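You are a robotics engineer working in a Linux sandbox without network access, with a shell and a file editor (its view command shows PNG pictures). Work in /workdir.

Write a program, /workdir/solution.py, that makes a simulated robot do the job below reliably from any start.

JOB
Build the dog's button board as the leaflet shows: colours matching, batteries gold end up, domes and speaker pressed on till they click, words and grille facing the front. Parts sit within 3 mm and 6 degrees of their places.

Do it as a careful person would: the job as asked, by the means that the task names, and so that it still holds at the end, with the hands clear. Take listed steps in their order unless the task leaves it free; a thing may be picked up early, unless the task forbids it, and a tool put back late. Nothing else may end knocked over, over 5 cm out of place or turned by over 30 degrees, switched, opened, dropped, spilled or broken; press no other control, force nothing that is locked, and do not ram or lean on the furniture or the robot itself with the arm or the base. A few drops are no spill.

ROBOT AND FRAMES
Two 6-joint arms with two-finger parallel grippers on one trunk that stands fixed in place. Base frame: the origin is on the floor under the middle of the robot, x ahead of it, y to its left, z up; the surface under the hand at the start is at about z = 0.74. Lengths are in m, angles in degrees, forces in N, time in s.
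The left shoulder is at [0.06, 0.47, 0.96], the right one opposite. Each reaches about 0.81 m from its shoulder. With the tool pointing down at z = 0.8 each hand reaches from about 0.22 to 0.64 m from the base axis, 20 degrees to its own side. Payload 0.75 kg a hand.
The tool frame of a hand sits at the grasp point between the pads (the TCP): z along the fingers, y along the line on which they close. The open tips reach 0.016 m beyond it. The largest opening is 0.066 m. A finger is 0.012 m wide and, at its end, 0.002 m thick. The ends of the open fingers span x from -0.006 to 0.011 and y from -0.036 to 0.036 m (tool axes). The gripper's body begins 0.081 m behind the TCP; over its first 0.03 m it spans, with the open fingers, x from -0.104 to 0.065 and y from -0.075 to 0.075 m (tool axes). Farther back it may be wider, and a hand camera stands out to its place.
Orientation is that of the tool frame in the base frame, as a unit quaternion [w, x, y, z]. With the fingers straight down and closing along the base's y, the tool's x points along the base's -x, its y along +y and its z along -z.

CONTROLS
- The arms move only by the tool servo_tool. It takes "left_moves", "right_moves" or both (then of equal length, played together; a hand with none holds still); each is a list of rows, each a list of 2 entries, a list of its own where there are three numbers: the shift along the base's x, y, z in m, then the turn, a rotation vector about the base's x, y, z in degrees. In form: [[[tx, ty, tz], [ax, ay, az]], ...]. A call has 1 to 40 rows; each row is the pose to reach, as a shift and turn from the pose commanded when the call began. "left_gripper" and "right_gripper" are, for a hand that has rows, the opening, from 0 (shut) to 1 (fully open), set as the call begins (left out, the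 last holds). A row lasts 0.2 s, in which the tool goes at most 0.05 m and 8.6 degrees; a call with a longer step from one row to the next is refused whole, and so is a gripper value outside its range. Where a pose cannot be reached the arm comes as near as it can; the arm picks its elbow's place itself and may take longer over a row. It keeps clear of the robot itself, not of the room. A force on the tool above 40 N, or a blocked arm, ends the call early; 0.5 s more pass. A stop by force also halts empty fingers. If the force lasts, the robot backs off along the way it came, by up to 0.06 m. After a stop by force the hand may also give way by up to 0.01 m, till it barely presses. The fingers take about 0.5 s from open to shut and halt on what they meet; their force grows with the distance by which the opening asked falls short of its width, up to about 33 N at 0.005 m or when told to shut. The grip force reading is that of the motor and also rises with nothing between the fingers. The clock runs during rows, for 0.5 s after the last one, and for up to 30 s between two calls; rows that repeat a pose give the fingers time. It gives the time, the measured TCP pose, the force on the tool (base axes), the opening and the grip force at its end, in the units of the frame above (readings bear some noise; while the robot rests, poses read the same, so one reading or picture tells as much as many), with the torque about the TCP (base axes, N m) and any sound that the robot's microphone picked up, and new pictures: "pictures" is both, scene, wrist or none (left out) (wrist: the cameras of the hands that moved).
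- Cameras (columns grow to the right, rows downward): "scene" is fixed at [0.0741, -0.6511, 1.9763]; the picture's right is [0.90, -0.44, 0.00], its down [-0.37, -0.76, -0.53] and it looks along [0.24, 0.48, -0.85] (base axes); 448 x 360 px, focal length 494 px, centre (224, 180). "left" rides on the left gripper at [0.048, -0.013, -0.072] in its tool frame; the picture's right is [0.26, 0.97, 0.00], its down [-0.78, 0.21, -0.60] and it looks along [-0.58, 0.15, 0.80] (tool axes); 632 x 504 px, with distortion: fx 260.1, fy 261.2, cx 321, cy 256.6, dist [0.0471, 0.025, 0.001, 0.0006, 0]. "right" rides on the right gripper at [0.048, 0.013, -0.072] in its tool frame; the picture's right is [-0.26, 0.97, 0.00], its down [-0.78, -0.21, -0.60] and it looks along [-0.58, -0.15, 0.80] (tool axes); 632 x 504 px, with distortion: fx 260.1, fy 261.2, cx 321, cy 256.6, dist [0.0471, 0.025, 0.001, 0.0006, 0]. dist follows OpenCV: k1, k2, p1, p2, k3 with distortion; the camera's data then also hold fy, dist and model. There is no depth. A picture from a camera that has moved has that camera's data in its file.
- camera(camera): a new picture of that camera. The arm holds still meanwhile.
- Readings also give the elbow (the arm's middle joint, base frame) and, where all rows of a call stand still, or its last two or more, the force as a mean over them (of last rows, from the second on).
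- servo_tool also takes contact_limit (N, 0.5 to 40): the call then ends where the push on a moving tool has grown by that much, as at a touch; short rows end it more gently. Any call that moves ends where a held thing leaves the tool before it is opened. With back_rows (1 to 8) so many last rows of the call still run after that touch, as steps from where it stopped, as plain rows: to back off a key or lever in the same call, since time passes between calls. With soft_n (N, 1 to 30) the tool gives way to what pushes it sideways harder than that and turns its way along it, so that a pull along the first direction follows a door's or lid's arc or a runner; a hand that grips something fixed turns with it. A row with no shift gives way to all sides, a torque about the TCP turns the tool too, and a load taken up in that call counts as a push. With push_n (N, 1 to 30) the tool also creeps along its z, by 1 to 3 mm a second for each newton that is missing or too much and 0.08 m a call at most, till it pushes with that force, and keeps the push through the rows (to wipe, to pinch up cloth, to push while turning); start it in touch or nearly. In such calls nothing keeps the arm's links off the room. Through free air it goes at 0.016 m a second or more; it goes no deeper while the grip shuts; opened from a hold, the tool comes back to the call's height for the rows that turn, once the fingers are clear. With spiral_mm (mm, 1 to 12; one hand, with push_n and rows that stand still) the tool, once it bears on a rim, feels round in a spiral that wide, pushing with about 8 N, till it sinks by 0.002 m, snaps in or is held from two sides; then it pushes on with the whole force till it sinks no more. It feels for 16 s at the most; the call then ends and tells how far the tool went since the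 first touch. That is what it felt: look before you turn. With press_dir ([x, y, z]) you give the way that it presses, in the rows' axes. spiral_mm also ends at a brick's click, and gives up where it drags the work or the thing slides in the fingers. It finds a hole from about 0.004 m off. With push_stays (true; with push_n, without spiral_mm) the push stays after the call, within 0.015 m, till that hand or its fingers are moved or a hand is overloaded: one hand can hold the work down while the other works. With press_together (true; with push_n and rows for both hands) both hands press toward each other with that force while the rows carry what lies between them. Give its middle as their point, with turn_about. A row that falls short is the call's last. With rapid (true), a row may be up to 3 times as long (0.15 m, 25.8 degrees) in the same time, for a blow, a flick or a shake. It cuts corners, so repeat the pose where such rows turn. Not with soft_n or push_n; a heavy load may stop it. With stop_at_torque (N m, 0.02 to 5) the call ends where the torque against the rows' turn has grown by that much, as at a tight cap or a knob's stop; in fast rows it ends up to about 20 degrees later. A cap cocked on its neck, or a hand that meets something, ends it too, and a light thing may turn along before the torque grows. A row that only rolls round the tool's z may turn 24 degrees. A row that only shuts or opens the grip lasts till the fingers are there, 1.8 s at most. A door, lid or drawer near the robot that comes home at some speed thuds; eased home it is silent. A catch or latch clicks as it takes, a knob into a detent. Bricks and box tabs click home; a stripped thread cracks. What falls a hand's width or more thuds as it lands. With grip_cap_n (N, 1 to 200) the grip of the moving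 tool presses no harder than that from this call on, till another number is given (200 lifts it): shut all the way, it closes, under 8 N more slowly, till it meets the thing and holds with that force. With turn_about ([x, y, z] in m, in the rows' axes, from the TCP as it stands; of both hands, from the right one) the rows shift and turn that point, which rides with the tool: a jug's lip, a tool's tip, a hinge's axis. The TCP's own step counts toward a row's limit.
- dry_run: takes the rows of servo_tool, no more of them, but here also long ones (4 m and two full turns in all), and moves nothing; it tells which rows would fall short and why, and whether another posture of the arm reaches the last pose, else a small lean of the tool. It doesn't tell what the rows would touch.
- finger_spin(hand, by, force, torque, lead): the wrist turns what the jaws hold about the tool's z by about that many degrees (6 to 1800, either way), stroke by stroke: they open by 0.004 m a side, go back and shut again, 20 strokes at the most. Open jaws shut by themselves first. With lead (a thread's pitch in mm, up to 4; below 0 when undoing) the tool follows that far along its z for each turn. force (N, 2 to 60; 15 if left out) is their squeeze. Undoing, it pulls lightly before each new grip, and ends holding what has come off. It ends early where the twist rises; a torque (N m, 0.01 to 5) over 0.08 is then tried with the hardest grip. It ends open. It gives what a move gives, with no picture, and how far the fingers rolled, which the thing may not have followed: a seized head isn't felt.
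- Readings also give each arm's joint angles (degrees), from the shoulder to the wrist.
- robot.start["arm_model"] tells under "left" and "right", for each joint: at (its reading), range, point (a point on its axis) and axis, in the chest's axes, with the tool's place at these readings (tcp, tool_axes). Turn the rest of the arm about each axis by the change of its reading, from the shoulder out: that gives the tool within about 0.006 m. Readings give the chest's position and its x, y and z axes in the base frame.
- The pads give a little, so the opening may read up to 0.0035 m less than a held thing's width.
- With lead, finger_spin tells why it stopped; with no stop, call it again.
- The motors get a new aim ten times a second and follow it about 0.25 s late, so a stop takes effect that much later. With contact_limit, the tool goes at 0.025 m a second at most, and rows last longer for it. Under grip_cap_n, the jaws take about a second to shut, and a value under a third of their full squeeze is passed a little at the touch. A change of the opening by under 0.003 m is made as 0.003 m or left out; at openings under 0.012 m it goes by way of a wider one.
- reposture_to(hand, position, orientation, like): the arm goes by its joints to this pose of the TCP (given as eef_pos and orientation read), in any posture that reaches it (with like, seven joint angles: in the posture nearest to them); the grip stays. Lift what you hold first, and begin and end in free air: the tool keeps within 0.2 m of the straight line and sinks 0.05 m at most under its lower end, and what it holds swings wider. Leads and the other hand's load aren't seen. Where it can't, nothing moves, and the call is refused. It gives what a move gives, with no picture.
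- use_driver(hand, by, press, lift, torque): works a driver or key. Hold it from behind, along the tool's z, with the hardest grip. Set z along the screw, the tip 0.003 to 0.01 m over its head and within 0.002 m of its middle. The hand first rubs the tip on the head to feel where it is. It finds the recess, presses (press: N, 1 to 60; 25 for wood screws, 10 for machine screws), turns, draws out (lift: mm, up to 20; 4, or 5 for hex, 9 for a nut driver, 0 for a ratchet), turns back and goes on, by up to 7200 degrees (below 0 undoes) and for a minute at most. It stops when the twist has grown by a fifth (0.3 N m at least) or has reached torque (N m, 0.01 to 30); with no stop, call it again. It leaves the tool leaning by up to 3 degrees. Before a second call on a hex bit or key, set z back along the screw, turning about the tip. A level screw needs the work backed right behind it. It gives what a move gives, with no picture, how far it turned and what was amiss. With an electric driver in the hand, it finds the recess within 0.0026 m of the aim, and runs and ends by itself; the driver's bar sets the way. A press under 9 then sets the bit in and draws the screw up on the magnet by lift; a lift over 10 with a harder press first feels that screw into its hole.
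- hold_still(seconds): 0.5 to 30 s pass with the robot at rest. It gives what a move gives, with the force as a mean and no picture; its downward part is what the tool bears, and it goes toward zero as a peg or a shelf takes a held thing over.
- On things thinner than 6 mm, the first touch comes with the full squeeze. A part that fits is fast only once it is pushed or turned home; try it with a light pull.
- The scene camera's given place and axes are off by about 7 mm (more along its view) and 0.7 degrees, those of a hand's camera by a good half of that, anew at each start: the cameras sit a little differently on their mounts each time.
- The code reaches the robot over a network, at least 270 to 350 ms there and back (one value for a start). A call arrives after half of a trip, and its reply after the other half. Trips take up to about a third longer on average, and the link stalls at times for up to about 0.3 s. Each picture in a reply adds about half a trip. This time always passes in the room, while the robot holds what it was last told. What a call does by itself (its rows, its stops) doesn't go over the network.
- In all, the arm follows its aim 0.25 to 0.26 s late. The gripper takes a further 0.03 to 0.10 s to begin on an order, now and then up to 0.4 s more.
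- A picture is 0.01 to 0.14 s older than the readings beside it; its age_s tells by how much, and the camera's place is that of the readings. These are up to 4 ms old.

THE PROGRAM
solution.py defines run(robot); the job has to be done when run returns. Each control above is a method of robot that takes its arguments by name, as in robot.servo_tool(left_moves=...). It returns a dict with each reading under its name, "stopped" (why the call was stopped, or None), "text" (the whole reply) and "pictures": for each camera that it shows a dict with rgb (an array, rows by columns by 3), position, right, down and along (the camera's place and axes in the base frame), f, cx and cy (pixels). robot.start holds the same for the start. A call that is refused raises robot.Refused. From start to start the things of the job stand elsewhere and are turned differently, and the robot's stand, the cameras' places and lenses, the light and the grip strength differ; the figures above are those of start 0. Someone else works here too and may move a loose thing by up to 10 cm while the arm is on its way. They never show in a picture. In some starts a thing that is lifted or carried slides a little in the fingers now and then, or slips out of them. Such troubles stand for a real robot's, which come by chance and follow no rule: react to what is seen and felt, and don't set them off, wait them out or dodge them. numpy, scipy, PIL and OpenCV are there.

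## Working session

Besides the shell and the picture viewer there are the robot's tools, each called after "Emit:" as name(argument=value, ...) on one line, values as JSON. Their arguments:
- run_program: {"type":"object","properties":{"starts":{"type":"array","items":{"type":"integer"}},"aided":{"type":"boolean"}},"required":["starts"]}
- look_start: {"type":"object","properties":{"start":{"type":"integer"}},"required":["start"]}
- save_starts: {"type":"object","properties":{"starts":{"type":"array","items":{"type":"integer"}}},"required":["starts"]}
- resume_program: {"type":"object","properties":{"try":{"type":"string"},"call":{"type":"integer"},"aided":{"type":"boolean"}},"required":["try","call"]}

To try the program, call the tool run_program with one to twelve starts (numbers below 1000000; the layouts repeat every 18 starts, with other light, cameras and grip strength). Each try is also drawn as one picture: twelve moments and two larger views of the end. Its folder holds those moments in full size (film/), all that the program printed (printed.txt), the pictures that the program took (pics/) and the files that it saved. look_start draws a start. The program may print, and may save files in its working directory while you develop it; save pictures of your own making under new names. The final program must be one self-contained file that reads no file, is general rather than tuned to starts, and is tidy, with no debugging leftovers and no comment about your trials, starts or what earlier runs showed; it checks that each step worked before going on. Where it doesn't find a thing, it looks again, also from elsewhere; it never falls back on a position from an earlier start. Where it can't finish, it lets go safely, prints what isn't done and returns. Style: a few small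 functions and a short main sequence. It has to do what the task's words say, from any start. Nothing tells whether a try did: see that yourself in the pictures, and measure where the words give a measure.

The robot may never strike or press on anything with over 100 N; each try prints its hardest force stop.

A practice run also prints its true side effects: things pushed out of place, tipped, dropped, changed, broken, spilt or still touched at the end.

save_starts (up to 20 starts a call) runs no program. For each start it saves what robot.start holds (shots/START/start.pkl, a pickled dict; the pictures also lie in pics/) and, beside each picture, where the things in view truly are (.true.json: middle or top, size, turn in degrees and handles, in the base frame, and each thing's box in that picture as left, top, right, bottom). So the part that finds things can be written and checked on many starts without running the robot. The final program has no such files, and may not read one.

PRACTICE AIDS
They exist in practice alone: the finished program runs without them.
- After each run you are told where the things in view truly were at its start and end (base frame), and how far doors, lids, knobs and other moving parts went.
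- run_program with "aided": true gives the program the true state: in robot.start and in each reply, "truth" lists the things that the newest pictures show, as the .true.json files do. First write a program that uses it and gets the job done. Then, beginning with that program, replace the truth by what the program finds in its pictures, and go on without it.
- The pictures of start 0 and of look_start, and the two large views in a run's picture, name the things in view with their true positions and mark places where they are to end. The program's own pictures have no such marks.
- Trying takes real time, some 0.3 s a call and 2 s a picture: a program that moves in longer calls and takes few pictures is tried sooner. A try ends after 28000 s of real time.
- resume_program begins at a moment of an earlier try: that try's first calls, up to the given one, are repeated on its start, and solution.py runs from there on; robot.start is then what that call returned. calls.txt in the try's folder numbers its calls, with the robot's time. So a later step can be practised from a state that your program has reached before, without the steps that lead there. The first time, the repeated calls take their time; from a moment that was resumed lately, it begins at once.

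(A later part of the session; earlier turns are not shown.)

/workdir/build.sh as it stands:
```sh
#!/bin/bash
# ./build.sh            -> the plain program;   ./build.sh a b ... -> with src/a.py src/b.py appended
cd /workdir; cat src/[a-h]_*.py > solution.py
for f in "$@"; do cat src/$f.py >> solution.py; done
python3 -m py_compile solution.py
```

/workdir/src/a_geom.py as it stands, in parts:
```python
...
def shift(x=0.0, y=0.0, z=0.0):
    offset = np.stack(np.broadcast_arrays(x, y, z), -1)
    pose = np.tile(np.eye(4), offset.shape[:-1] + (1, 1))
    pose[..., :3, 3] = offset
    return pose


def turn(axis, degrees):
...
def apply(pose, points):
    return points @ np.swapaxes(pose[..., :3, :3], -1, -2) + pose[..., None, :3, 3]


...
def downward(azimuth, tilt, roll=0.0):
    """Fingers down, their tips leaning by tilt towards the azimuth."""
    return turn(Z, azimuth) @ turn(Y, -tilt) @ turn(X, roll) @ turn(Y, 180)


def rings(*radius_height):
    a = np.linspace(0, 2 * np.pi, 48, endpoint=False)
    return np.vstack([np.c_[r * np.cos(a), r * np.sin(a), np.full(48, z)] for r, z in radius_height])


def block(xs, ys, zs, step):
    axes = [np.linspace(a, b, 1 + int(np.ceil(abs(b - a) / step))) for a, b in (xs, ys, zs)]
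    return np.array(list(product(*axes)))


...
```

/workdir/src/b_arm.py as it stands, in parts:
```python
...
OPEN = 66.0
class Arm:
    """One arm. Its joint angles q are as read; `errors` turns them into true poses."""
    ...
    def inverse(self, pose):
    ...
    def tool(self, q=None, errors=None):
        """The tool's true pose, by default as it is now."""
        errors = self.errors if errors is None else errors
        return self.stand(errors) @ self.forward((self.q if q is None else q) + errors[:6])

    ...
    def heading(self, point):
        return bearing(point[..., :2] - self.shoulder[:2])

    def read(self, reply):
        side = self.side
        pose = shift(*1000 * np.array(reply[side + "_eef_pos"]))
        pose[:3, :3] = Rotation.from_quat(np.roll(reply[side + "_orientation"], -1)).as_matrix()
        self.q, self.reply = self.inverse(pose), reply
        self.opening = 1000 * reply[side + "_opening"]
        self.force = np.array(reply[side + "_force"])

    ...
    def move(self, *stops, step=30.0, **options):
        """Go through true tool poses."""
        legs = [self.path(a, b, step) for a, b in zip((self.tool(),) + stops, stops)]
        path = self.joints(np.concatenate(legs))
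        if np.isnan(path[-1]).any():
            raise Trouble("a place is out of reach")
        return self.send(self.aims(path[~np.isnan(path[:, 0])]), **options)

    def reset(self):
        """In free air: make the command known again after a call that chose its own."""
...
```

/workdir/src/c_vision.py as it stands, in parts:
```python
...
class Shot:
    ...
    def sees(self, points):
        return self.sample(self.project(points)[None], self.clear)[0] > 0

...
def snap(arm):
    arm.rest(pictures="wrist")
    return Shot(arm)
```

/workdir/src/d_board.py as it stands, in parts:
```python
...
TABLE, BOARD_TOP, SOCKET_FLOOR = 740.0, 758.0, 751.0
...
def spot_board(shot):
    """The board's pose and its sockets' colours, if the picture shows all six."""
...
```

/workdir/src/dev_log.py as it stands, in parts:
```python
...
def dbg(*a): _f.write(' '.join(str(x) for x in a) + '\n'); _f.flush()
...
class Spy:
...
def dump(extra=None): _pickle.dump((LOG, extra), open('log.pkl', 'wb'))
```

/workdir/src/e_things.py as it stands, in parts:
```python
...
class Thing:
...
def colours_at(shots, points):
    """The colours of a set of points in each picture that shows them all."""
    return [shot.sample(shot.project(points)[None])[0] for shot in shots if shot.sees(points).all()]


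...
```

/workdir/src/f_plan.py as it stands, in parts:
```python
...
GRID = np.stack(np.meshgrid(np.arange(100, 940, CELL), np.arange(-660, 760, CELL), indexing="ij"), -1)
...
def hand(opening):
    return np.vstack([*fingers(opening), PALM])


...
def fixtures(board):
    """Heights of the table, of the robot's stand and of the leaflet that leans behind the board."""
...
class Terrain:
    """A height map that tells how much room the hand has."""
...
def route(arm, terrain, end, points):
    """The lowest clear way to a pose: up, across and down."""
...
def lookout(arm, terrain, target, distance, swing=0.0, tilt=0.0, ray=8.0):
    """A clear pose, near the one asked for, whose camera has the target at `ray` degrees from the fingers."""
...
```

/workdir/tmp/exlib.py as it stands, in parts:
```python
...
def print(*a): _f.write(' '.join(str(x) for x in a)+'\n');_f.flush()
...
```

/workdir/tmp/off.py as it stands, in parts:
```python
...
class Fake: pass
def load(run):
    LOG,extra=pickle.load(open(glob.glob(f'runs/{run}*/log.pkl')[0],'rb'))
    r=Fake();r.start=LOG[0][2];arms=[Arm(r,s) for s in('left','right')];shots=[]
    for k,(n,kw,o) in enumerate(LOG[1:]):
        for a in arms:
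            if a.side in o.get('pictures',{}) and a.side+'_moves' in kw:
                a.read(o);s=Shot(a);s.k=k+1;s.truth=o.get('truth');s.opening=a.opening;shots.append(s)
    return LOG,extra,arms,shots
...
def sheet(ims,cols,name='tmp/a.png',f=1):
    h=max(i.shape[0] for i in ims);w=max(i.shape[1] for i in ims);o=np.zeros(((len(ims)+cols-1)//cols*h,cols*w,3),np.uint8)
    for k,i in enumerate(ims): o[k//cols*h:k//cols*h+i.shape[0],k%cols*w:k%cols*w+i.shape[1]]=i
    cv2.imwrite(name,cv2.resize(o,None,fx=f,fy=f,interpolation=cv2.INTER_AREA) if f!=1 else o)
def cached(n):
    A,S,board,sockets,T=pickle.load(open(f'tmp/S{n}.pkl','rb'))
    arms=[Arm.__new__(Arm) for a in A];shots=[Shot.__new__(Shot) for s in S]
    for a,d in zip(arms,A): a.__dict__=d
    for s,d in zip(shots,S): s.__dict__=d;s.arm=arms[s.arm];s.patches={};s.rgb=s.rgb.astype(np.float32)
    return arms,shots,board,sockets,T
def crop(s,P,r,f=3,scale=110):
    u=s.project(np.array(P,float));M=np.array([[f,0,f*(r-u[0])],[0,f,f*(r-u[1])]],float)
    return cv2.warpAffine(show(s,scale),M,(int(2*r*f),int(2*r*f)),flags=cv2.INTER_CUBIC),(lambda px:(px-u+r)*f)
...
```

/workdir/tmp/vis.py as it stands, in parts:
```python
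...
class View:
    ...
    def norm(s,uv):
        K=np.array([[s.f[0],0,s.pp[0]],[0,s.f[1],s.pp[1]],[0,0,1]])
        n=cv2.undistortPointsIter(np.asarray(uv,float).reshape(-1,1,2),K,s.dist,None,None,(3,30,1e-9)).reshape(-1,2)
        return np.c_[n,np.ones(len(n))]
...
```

View /workdir/tmp/a.png

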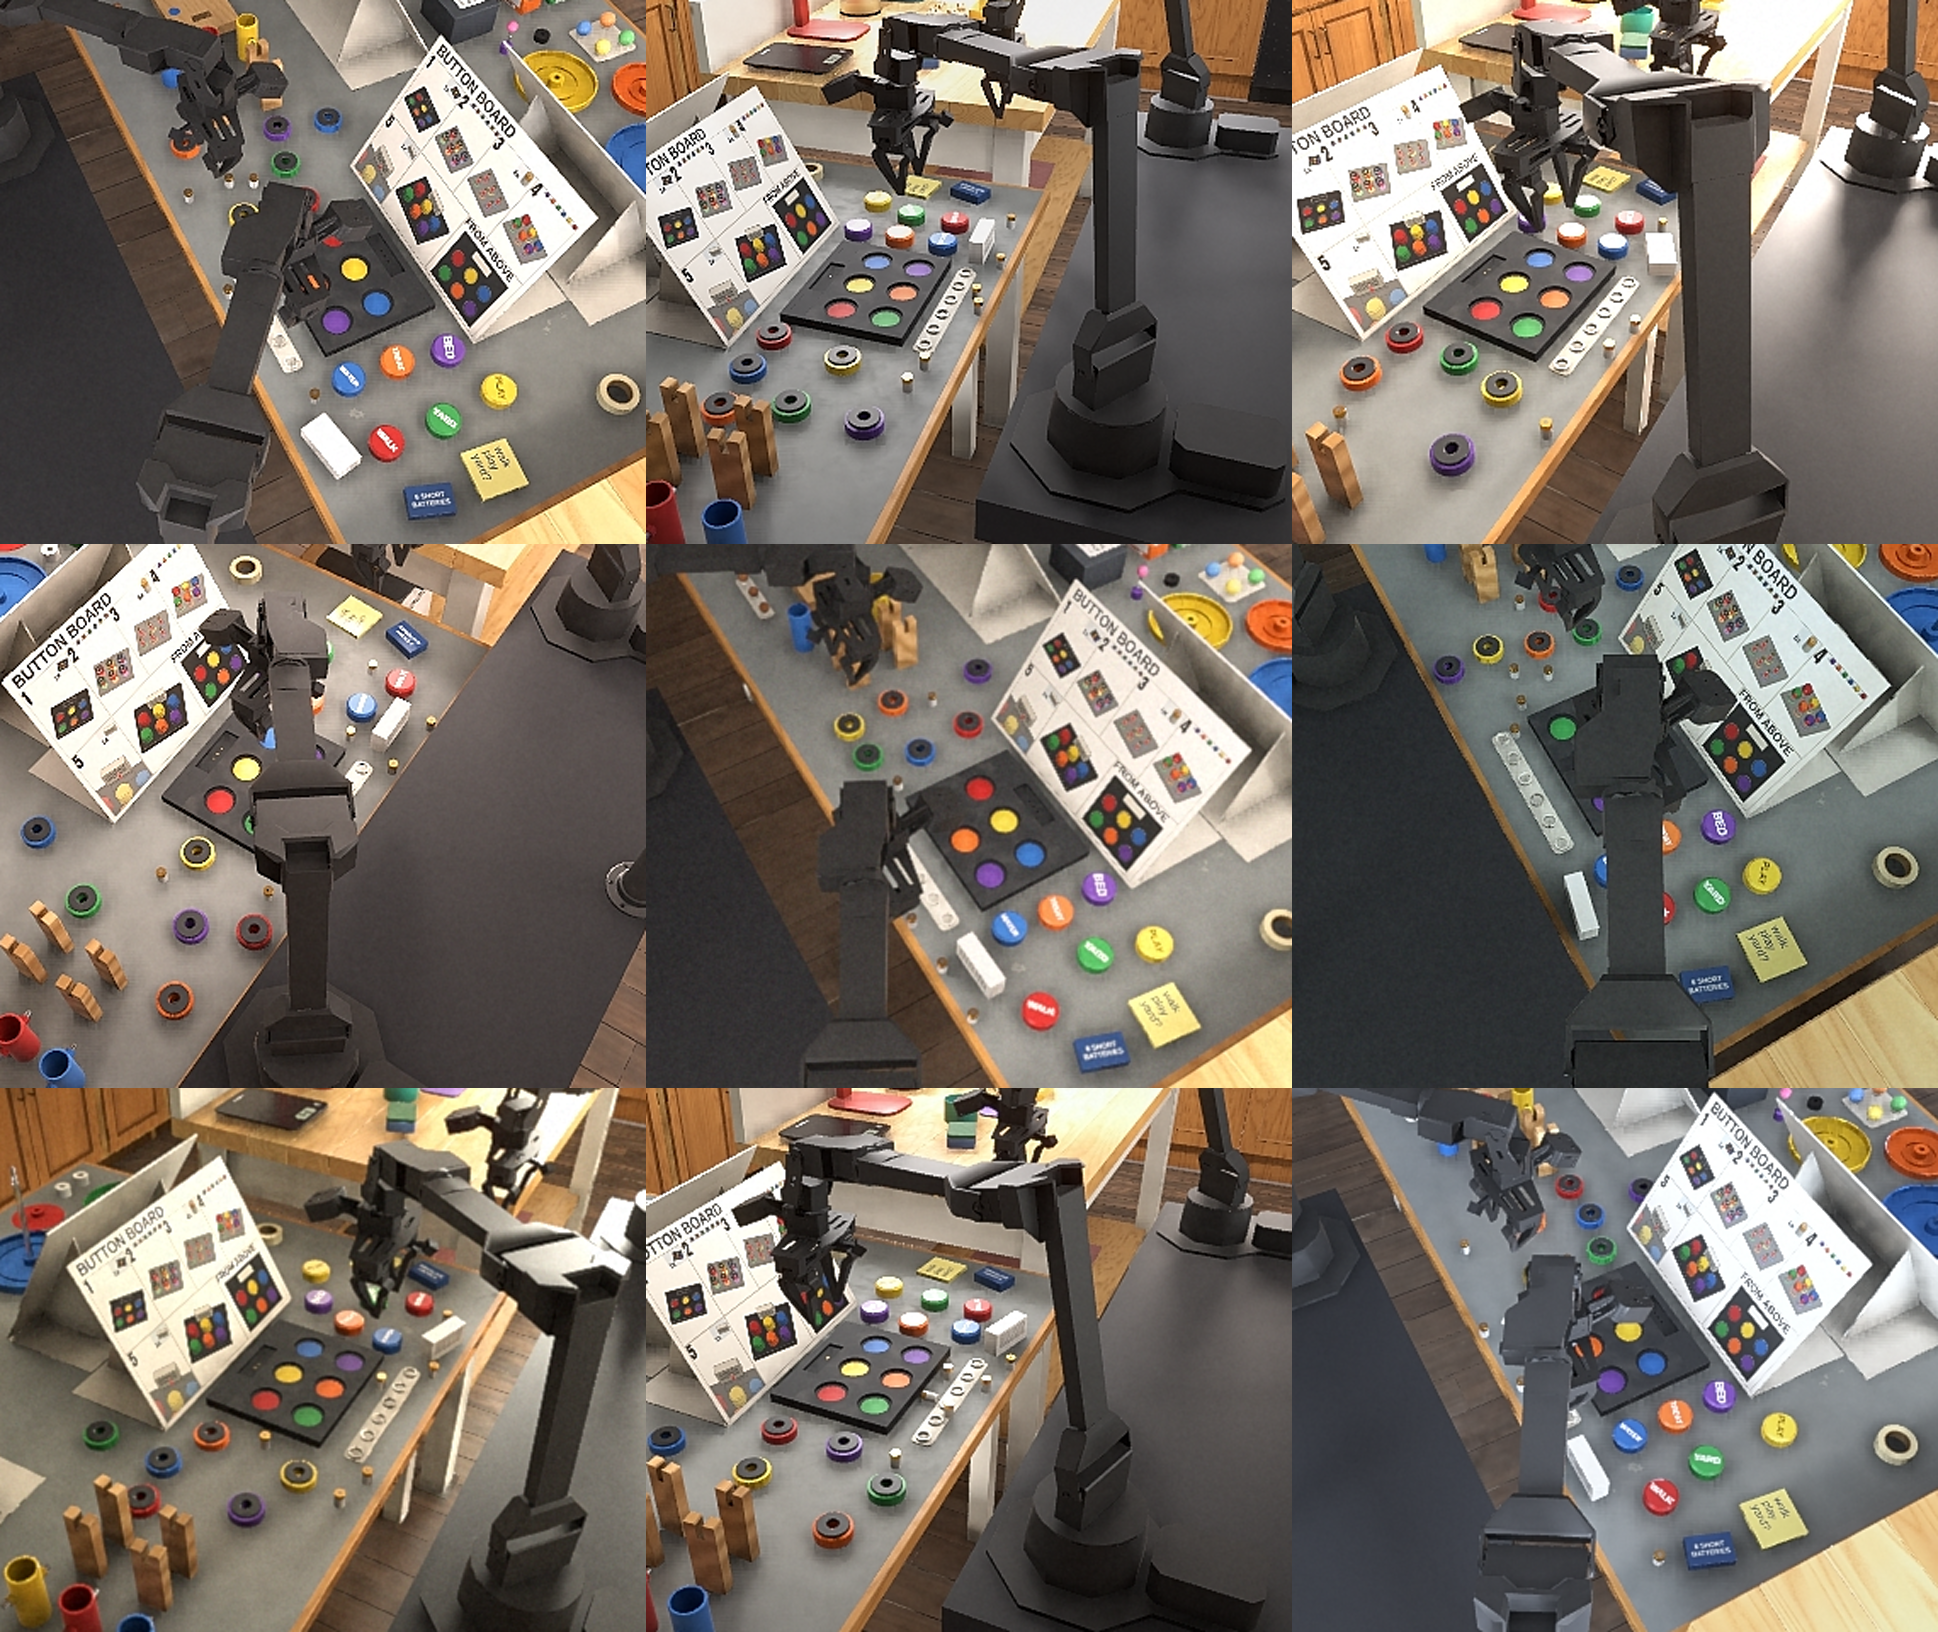

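View /workdir/tmp/b.png

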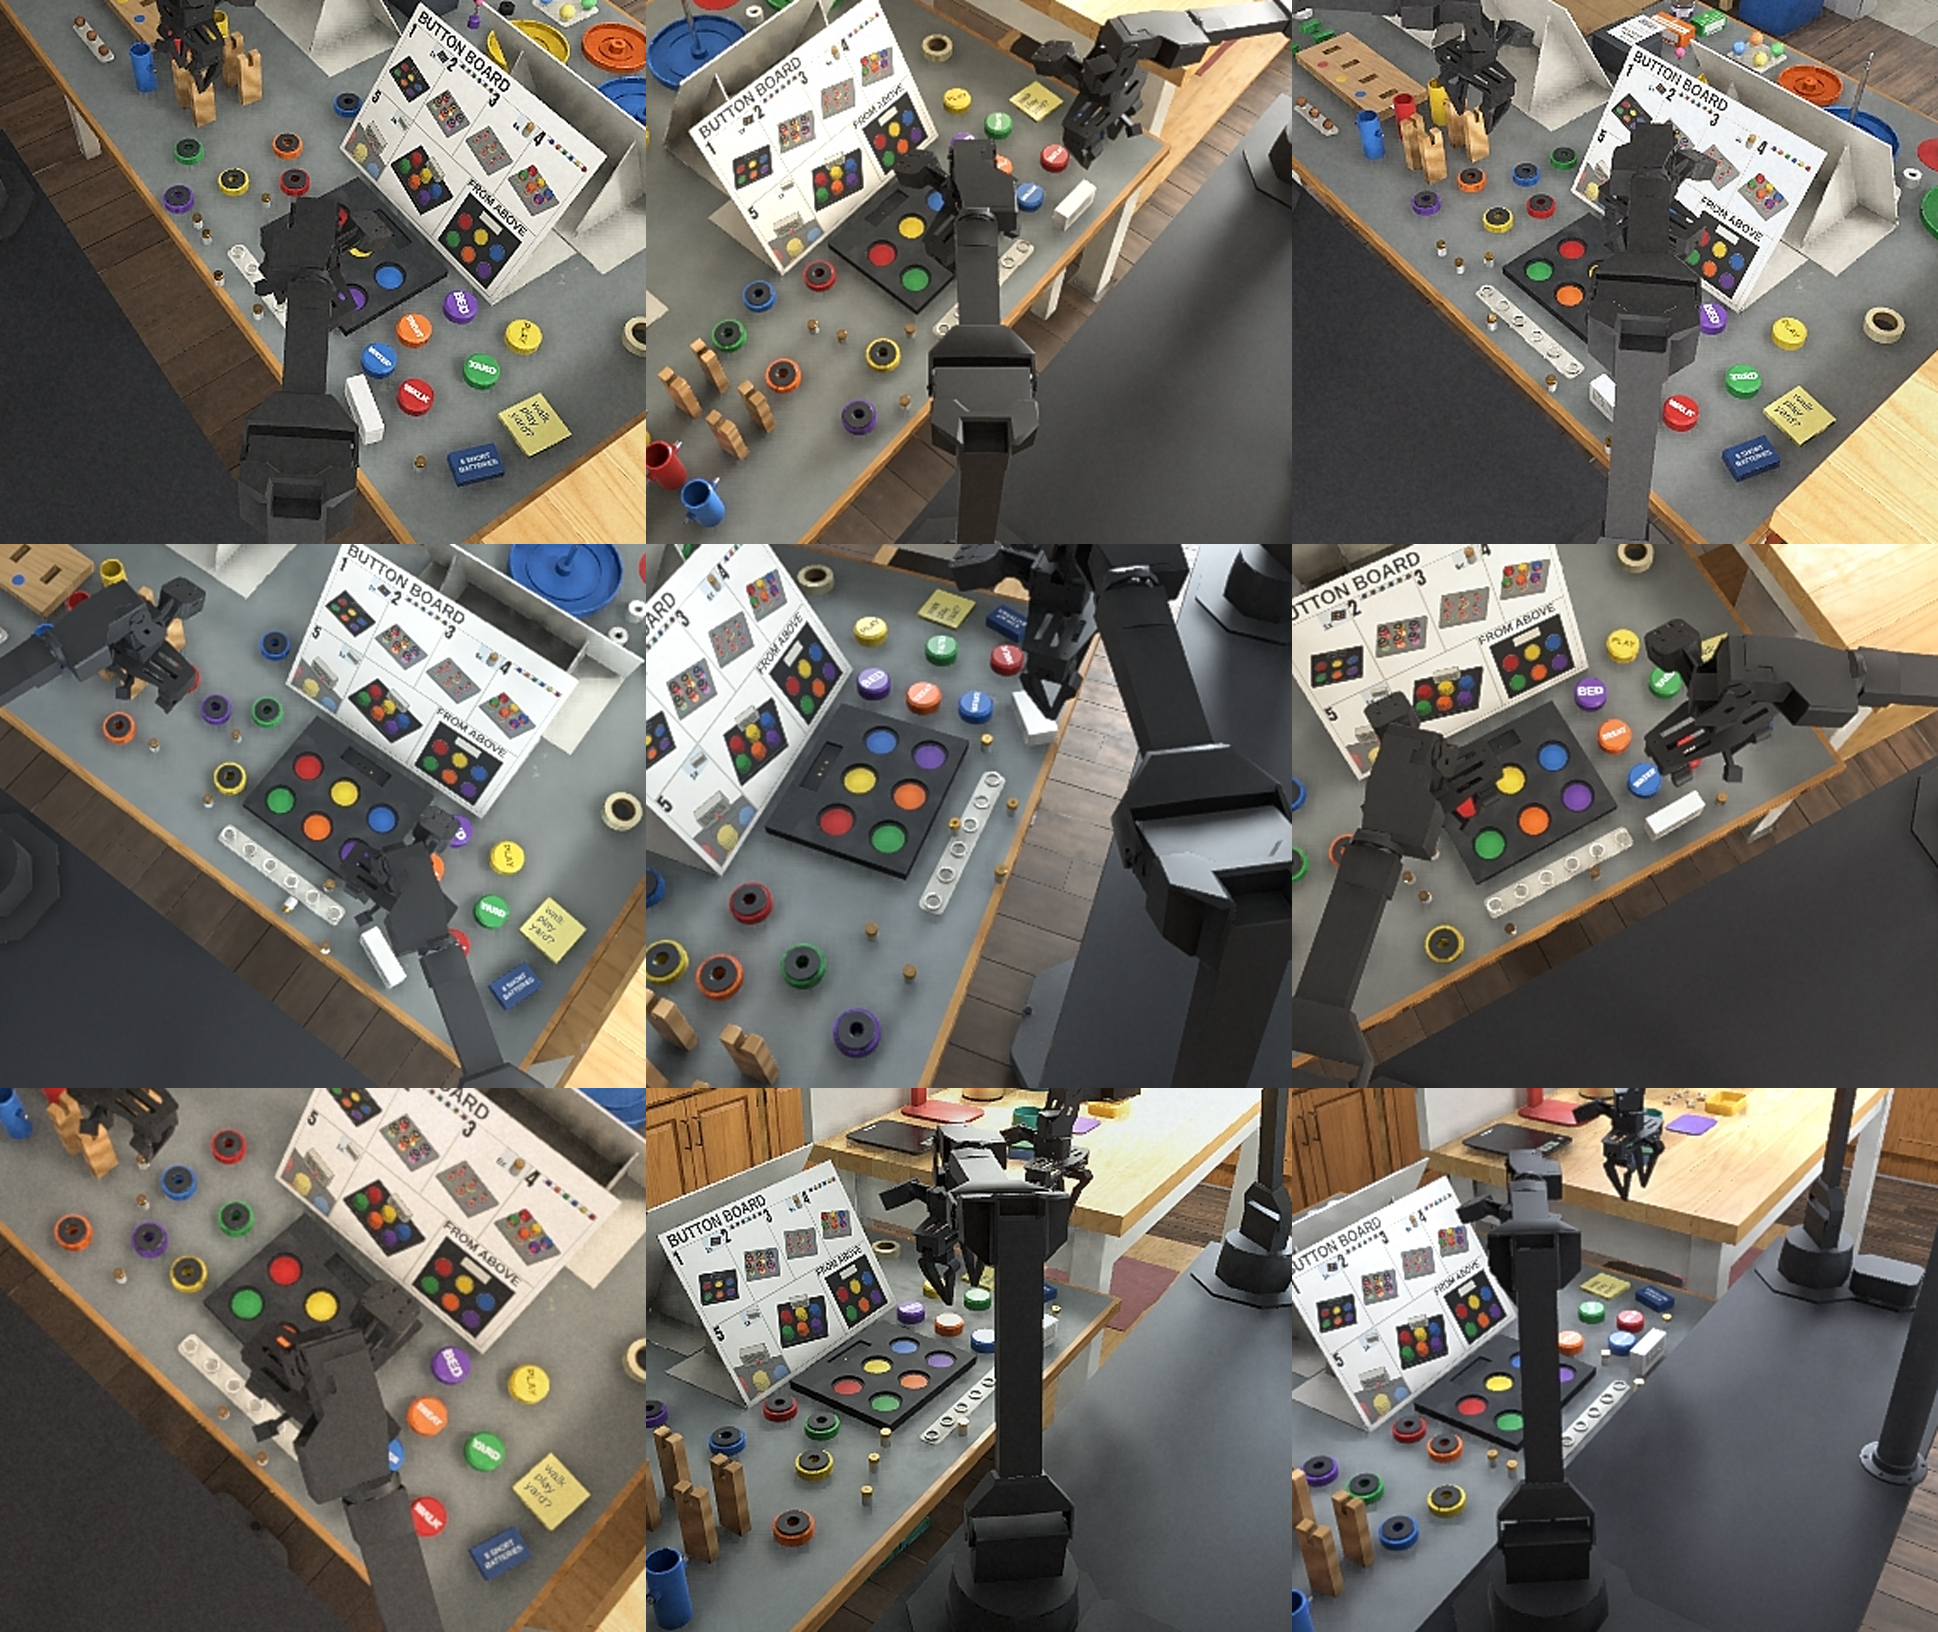

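```bash
cd /workdir && cat > tmp/t9.py <<'E'
exec(open('tmp/off.py').read())
ims=[]
for n,P in ((0,(345,-255,760)),(1,None),(9,None)):
    arms,shots,board,sockets,T=cached(n)
    print(n,[ (t['name'],t['centre'],t.get('size'),t.get('turn'),t.get('yaw')) for t in T if 'speak' in t['name']])
    if P is None:
        th=pickle.load(open(f'tmp/T{n}.pkl','rb'));P=[t['pose'][:3,3]+[0,0,20] for t in th if t['kind']=='speaker'][0]
    c=[s for s in shots if s.sees(np.array([P],float))[0]]
    c.sort(key=lambda s:norm(s.pose[:3,3]-P))
    for s in c[:6]:
        r=int(70*260/norm(s.pose[:3,3]-P)*1.1)
        im,_=crop(s,P,r,160/r,scale=90); ims.append(im[:318,:318]); print(s.pose[:3,3]-P)
sheet(ims,6)
E
python3 tmp/t9.py; python3 - <<'E'
import json,glob
for n in range(18):
    for f in glob.glob(f'/workdir/shots/{n}/pics/*.true.json'):
        d=json.load(open(f))
        d=d if isinstance(d,list) else d.get('things',d)
        for t in d:
            if 'speak' in t['name']: print(n,f[-20:],t)
E
```

```text
0 []
[  2.1  66.  261.1]
[  47.2 -100.8  264.9]
[ 149.3 -107.   258.4]
[ 13.6 247.  213.7]
[-14.  264.1 241. ]
[170.6 407.6 160.1]
1 []
[-89.2  57.2 227.5]
[-106.9  141.5  182.6]
[-45.2  31.5 250.4]
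[ 67.7 -86.2 240.4]
[   4.3 -140.9  251.6]
[ 87.9 173.6 246.5]
9 []
[-67.6 105.9 238.1]
[ -5.1  81.7 262.7]
[ 46.8 -89.3 257.6]
[ 151.8 -119.7  259.1]
[-62.5 260.6 322.1]
```

View /workdir/tmp/a.png

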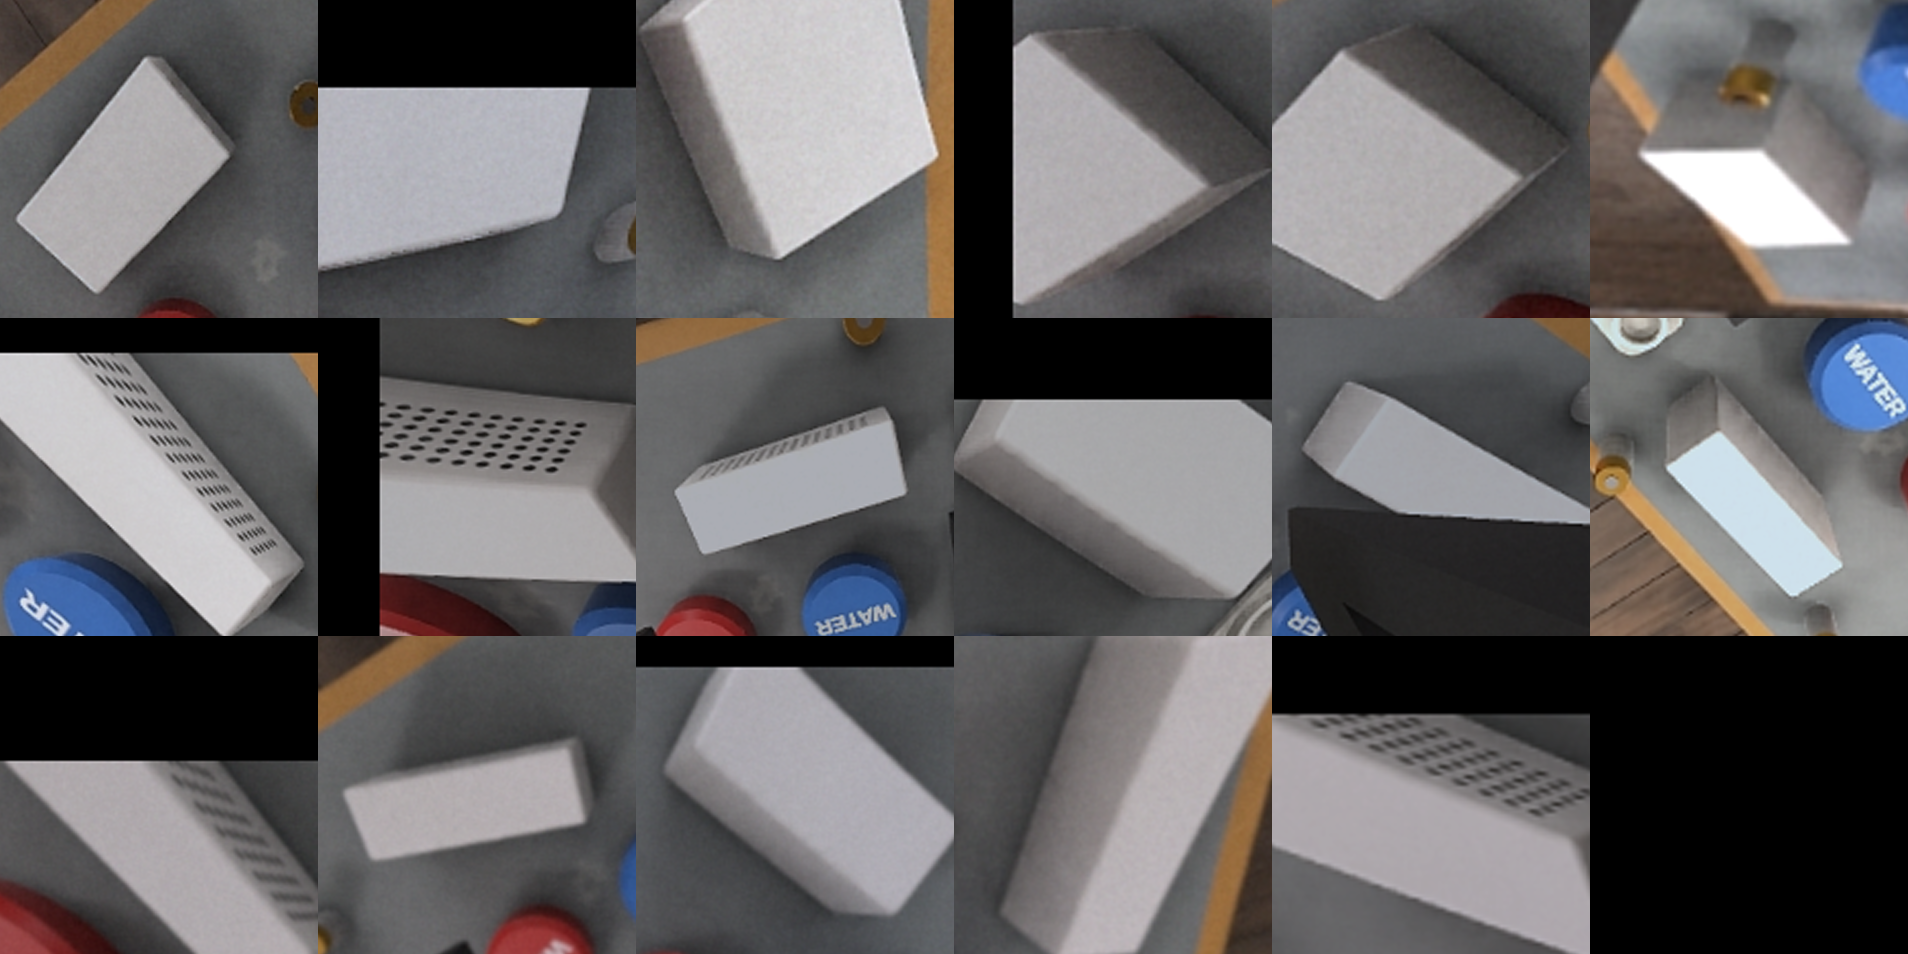

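```bash
cd /workdir && cat > tmp/t10.py <<'E'
exec(open('tmp/off.py').read())
import json
for n in range(18):
    T={}
    for f in glob.glob(f'shots/{n}/pics/*.true.json'):
        d=json.load(open(f)); d=d if isinstance(d,list) else d.get('things',d)
        for t in d: T[t['name']+str(t.get('centre'))]=t
    b=[t for t in T.values() if t['name']=='button board']
    if not b: print(n,'none');continue
    b=b[0];c=np.array(b['centre'])*1000;yaw=[v for k,v in b.items() if 'yaw' in k or 'turn' in k][0]+90
    board=shift(c[0],c[1],740)@turn(Z,yaw)
    r=Fake();r.start=pickle.load(open(f'shots/{n}/start.pkl','rb'));out=[]
    for side,sg in(('left',1),('right',-1)):
        a=Arm(r,side)
        for off in (0,30):
            ok=[]
            for tilt in range(-20,75,5):
                p=board@shift(78,sg*off,11+34)@downward(-90*sg,tilt)@shift(-2.5,0,-13)
                q=a.inverse(p)
                if q[2]>30: ok.append(tilt)
            out.append(min(ok) if ok else None)
    print(n,c[:2].round(),round(yaw,1),out)
E
python3 tmp/t10.py
```

```text
0 [520. -10.] 0.0 [None, None, None, 60]
1 [499. 133.] 0.0 [15, 5, None, None]
2 [501.  83.] -1.0 [30, 20, None, None]
3 [405.  94.] 1.0 [-10, -20, 45, 35]
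4 [570.  90.] 0.0 [None, None, None, None]
5 [420. 140.] 0.0 [-20, -20, None, 60]
6 [520. 140.] 0.0 [25, 15, None, None]
7 [520. 140.] 0.0 [25, 15, None, None]
8 [511. 136.] 1.0 [20, 10, None, None]
9 [570.  90.] 0.0 [None, None, None, None]
10 [521.  31.] -1.0 [None, 50, None, None]
11 [466.  -5.] 1.0 [35, 30, 35, 30]
12 [520. 140.] 0.0 [25, 15, None, None]
13 [520.  40.] 0.0 [60, 45, None, None]
14 [459.  88.] 1.0 [10, 0, None, 60]
15 [468. 102.] -3.0 [10, 5, None, 60]
16 [520.  47.] -2.0 [None, 50, None, None]
17 [420.  40.] 0.0 [10, 0, 30, 25]
```

```bash
cd /workdir && df -h . | tail -1; cat > tmp/t11.py <<'E'
exec(open('tmp/off.py').read())
for n in (0,1,7,9,10,17):
    arms,shots,board,sockets,T=cached(n)
    th=[Thing(**t) for t in pickle.load(open(f'tmp/T{n}.pkl','rb'))]
    print(n,[str(t) for t in th if t.kind=='speaker'],[sum(t.kind==k for t in th) for k in SOLIDS])
    def stats(P):
        c=np.vstack(colours_at(shots,P)) if not isinstance(P,list) else np.vstack([x for p in P for x in colours_at(shots,p)])
        h=cv2.cvtColor(c[None].astype(np.float32),cv2.COLOR_RGB2HSV)[0];h=h[h[:,1]>0.3]
        return ' '.join(str(np.percentile(h[:,k],[5,25,50,75,95]).round(2)*(1 if k==0 else 100)) for k in range(3))
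    print(' gold ',stats([apply(t.pose,rings((5.5,25))) for t in th if t.kind=='battery']))
    print(' edge ',stats([apply(board,block((-260,-235),(y,y+20),(0,0),3)) for y in range(-200,200,40)]))
    for c in ('yellow','orange'): print(' ',c,stats([apply(t.pose,rings((25,15))) for t in th if t.colour==c]))
E
python3 tmp/t11.py
```

```text
/dev/vda        252G  4.6G   77G   6% /
0 [] [6, 6, 6, 0]
 gold  [29.6 33.6 34.8 35.8 37.1] [50. 64. 70. 74. 79.] [ 72.  86.  96. 110. 155.]
 edge  [17.4 21.2 24.6 27.7 32. ] [30. 31. 32. 34. 38.] [ 38.  56.  84. 123. 136.]
  yellow [45.1 47.3 48.2 49.1 50.4] [43. 58. 68. 74. 78.] [117. 153. 184. 207. 249.]
  orange [17.  18.4 19.5 20.5 21.8] [43. 68. 75. 79. 84.] [114. 161. 204. 233. 295.]
1 ['white speaker'] [6, 6, 6, 1]
 gold  [32.1 34.4 34.9 35.4 36.5] [54. 68. 71. 74. 78.] [ 74.  86.  95. 125. 190.]
 edge  [21.6 23.3 24.4 25.4 27. ] [30. 31. 33. 34. 37.] [ 50.  60.  66.  91. 147.]
  yellow [45.5 47.9 48.7 50.9 58.5] [40. 56. 62. 71. 79.] [109. 147. 169. 187. 217.]
  orange [18.  19.5 20.6 22.3 28.6] [42. 62. 69. 76. 84.] [109. 148. 170. 190. 219.]
7 ['white speaker'] [6, 5, 6, 1]
 gold  [33.  34.  34.6 35.2 38.8] [47. 64. 70. 73. 76.] [ 64.  84.  90. 107. 158.]
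 edge  [19.3 21.9 23.2 24.5 26.6] [30. 31. 33. 35. 38.] [37. 44. 51. 57. 62.]
  yellow [45.8 47.8 49.1 51.  53.1] [42. 59. 64. 70. 76.] [117. 147. 163. 185. 204.]
  orange [18.3 19.7 21.1 22.1 25.7] [49. 67. 72. 77. 83.] [119. 152. 180. 197. 209.]
9 ['white speaker'] [6, 6, 6, 1]
 gold  [30.  33.3 34.2 35.  37.8] [43. 60. 70. 75. 80.] [ 64.  74.  85.  98. 131.]
 edge  [19.6 22.1 23.7 25.5 28.4] [30. 32. 33. 34. 37.] [43. 51. 56. 64. 77.]
  yellow [45.4 46.7 47.7 48.6 49.7] [35. 57. 66. 72. 79.] [103. 150. 168. 194. 227.]
  orange [15.8 18.1 19.3 20.2 21.5] [41. 63. 73. 77. 82.] [108. 142. 167. 198. 232.]
10 ['white speaker'] [5, 5, 7, 1]
 gold  [28.5 34.1 35.4 36.4 40. ] [38. 56. 66. 72. 77.] [ 81.  95. 106. 128. 178.]
 edge  [19.9 22.3 24.3 25.8 28.8] [30. 31. 33. 35. 38.] [ 37.  46.  51.  60. 100.]
  yellow [45.1 46.4 47.2 48.2 49.5] [43. 59. 70. 75. 80.] [106. 138. 171. 190. 241.]
  orange [15.6 18.1 19.1 19.9 20.9] [44. 69. 76. 80. 84.] [114. 158. 182. 210. 245.]
17 ['white speaker'] [6, 6, 6, 1]
 gold  [30.1 33.  34.  35.  40.2] [41. 59. 69. 73. 77.] [ 69.  81.  93. 120. 228.]
 edge  [19.9 22.2 23.8 26.4 28.8] [30. 31. 33. 34. 37.] [ 52.  59.  63.  99. 118.]
  yellow [45.2 46.5 47.3 48.1 49. ] [41. 54. 64. 71. 76.] [120. 157. 189. 221. 251.]
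  orange [15.3 18.3 19.6 20.6 21.6] [45. 67. 74. 79. 82.] [133. 165. 199. 233. 274.]
```

```bash
cd /workdir && cat > src/x2.py <<'E'
VIEWS = [(-21, 0, 300, 85, 0, 30), (-21, 0, 260, 50, -5, 38), (-21, 0, 230, 30, 15, 8), (-21, 0, 250, 0, 28, 8),
         (-21, 0, 280, 0, -20, 40), (-21, 0, 250, -35, 20, 8), (-21, 0, 250, -50, 0, 36), (-21, 0, 260, -100, -15, 8),
         (-200, 20, 260, 0, -15, 20), (-200, 80, 280, 70, -5, 25), (-190, 220, 280, 50, -15, 25), (-170, 370, 280, 0, -20, 25),
         (-40, 230, 260, -30, -20, 25), (-30, 380, 300, -50, -20, 25), (100, 380, 300, 0, -15, 20), (80, 260, 280, 50, -10, 20)]
def park(arm, terrain): arm.move(*route(arm, terrain, shift(330, arm.shoulder[1], 1030) @ downward(0, 0), hand(OPEN)), step=40)
def look(arm, terrain, *a):
    arm.move(*route(arm, terrain, lookout(arm, terrain, *a), hand(OPEN)), step=40, opening=OPEN)
    return snap(arm)
def run(robot):
    robot = Spy(robot)
    try: main(robot)
    finally: dump()
def main(robot):
    arms = [Arm(robot, s) for s in ('left', 'right')]
    for a in arms: a.reset()
    terrain = Terrain(np.full(GRID.shape[:2], 950, np.float32))
    park(arms[1], terrain); L = arms[0]
    shots = []
    for x, y in ((490, 70), (420, 70), (560, 70), (490, -40), (490, 180)):
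        shots.append(look(L, terrain, np.array([x, y, TABLE]), 380, -L.heading(np.array([x, y])) - 15, 15)); got = spot_board(shots[-1]); dbg('board', x, y, got is not None, L.tool()[:3,3])
        if got: break
    board, sockets = got
    terrain = Terrain(np.maximum(fixtures(board), TABLE + 100))
    for a in arms:
        sg = 1 if a.side == 'left' else -1
        for x, y, dist, az, tilt, ray in VIEWS:
            try: shots.append(look(a, terrain, apply(board, np.array([x, sg * y, 0.]))[0], dist, sg * az, tilt, ray))
            except Trouble as e: dbg(e, a.side, x, y, dist, az, tilt); continue
            dbg(a.side, a.tool()[:3, 3], a.q, a.reply['stopped'])
        park(a, terrain)
E
./build.sh dev_log x2
```

```text
(no output)
```

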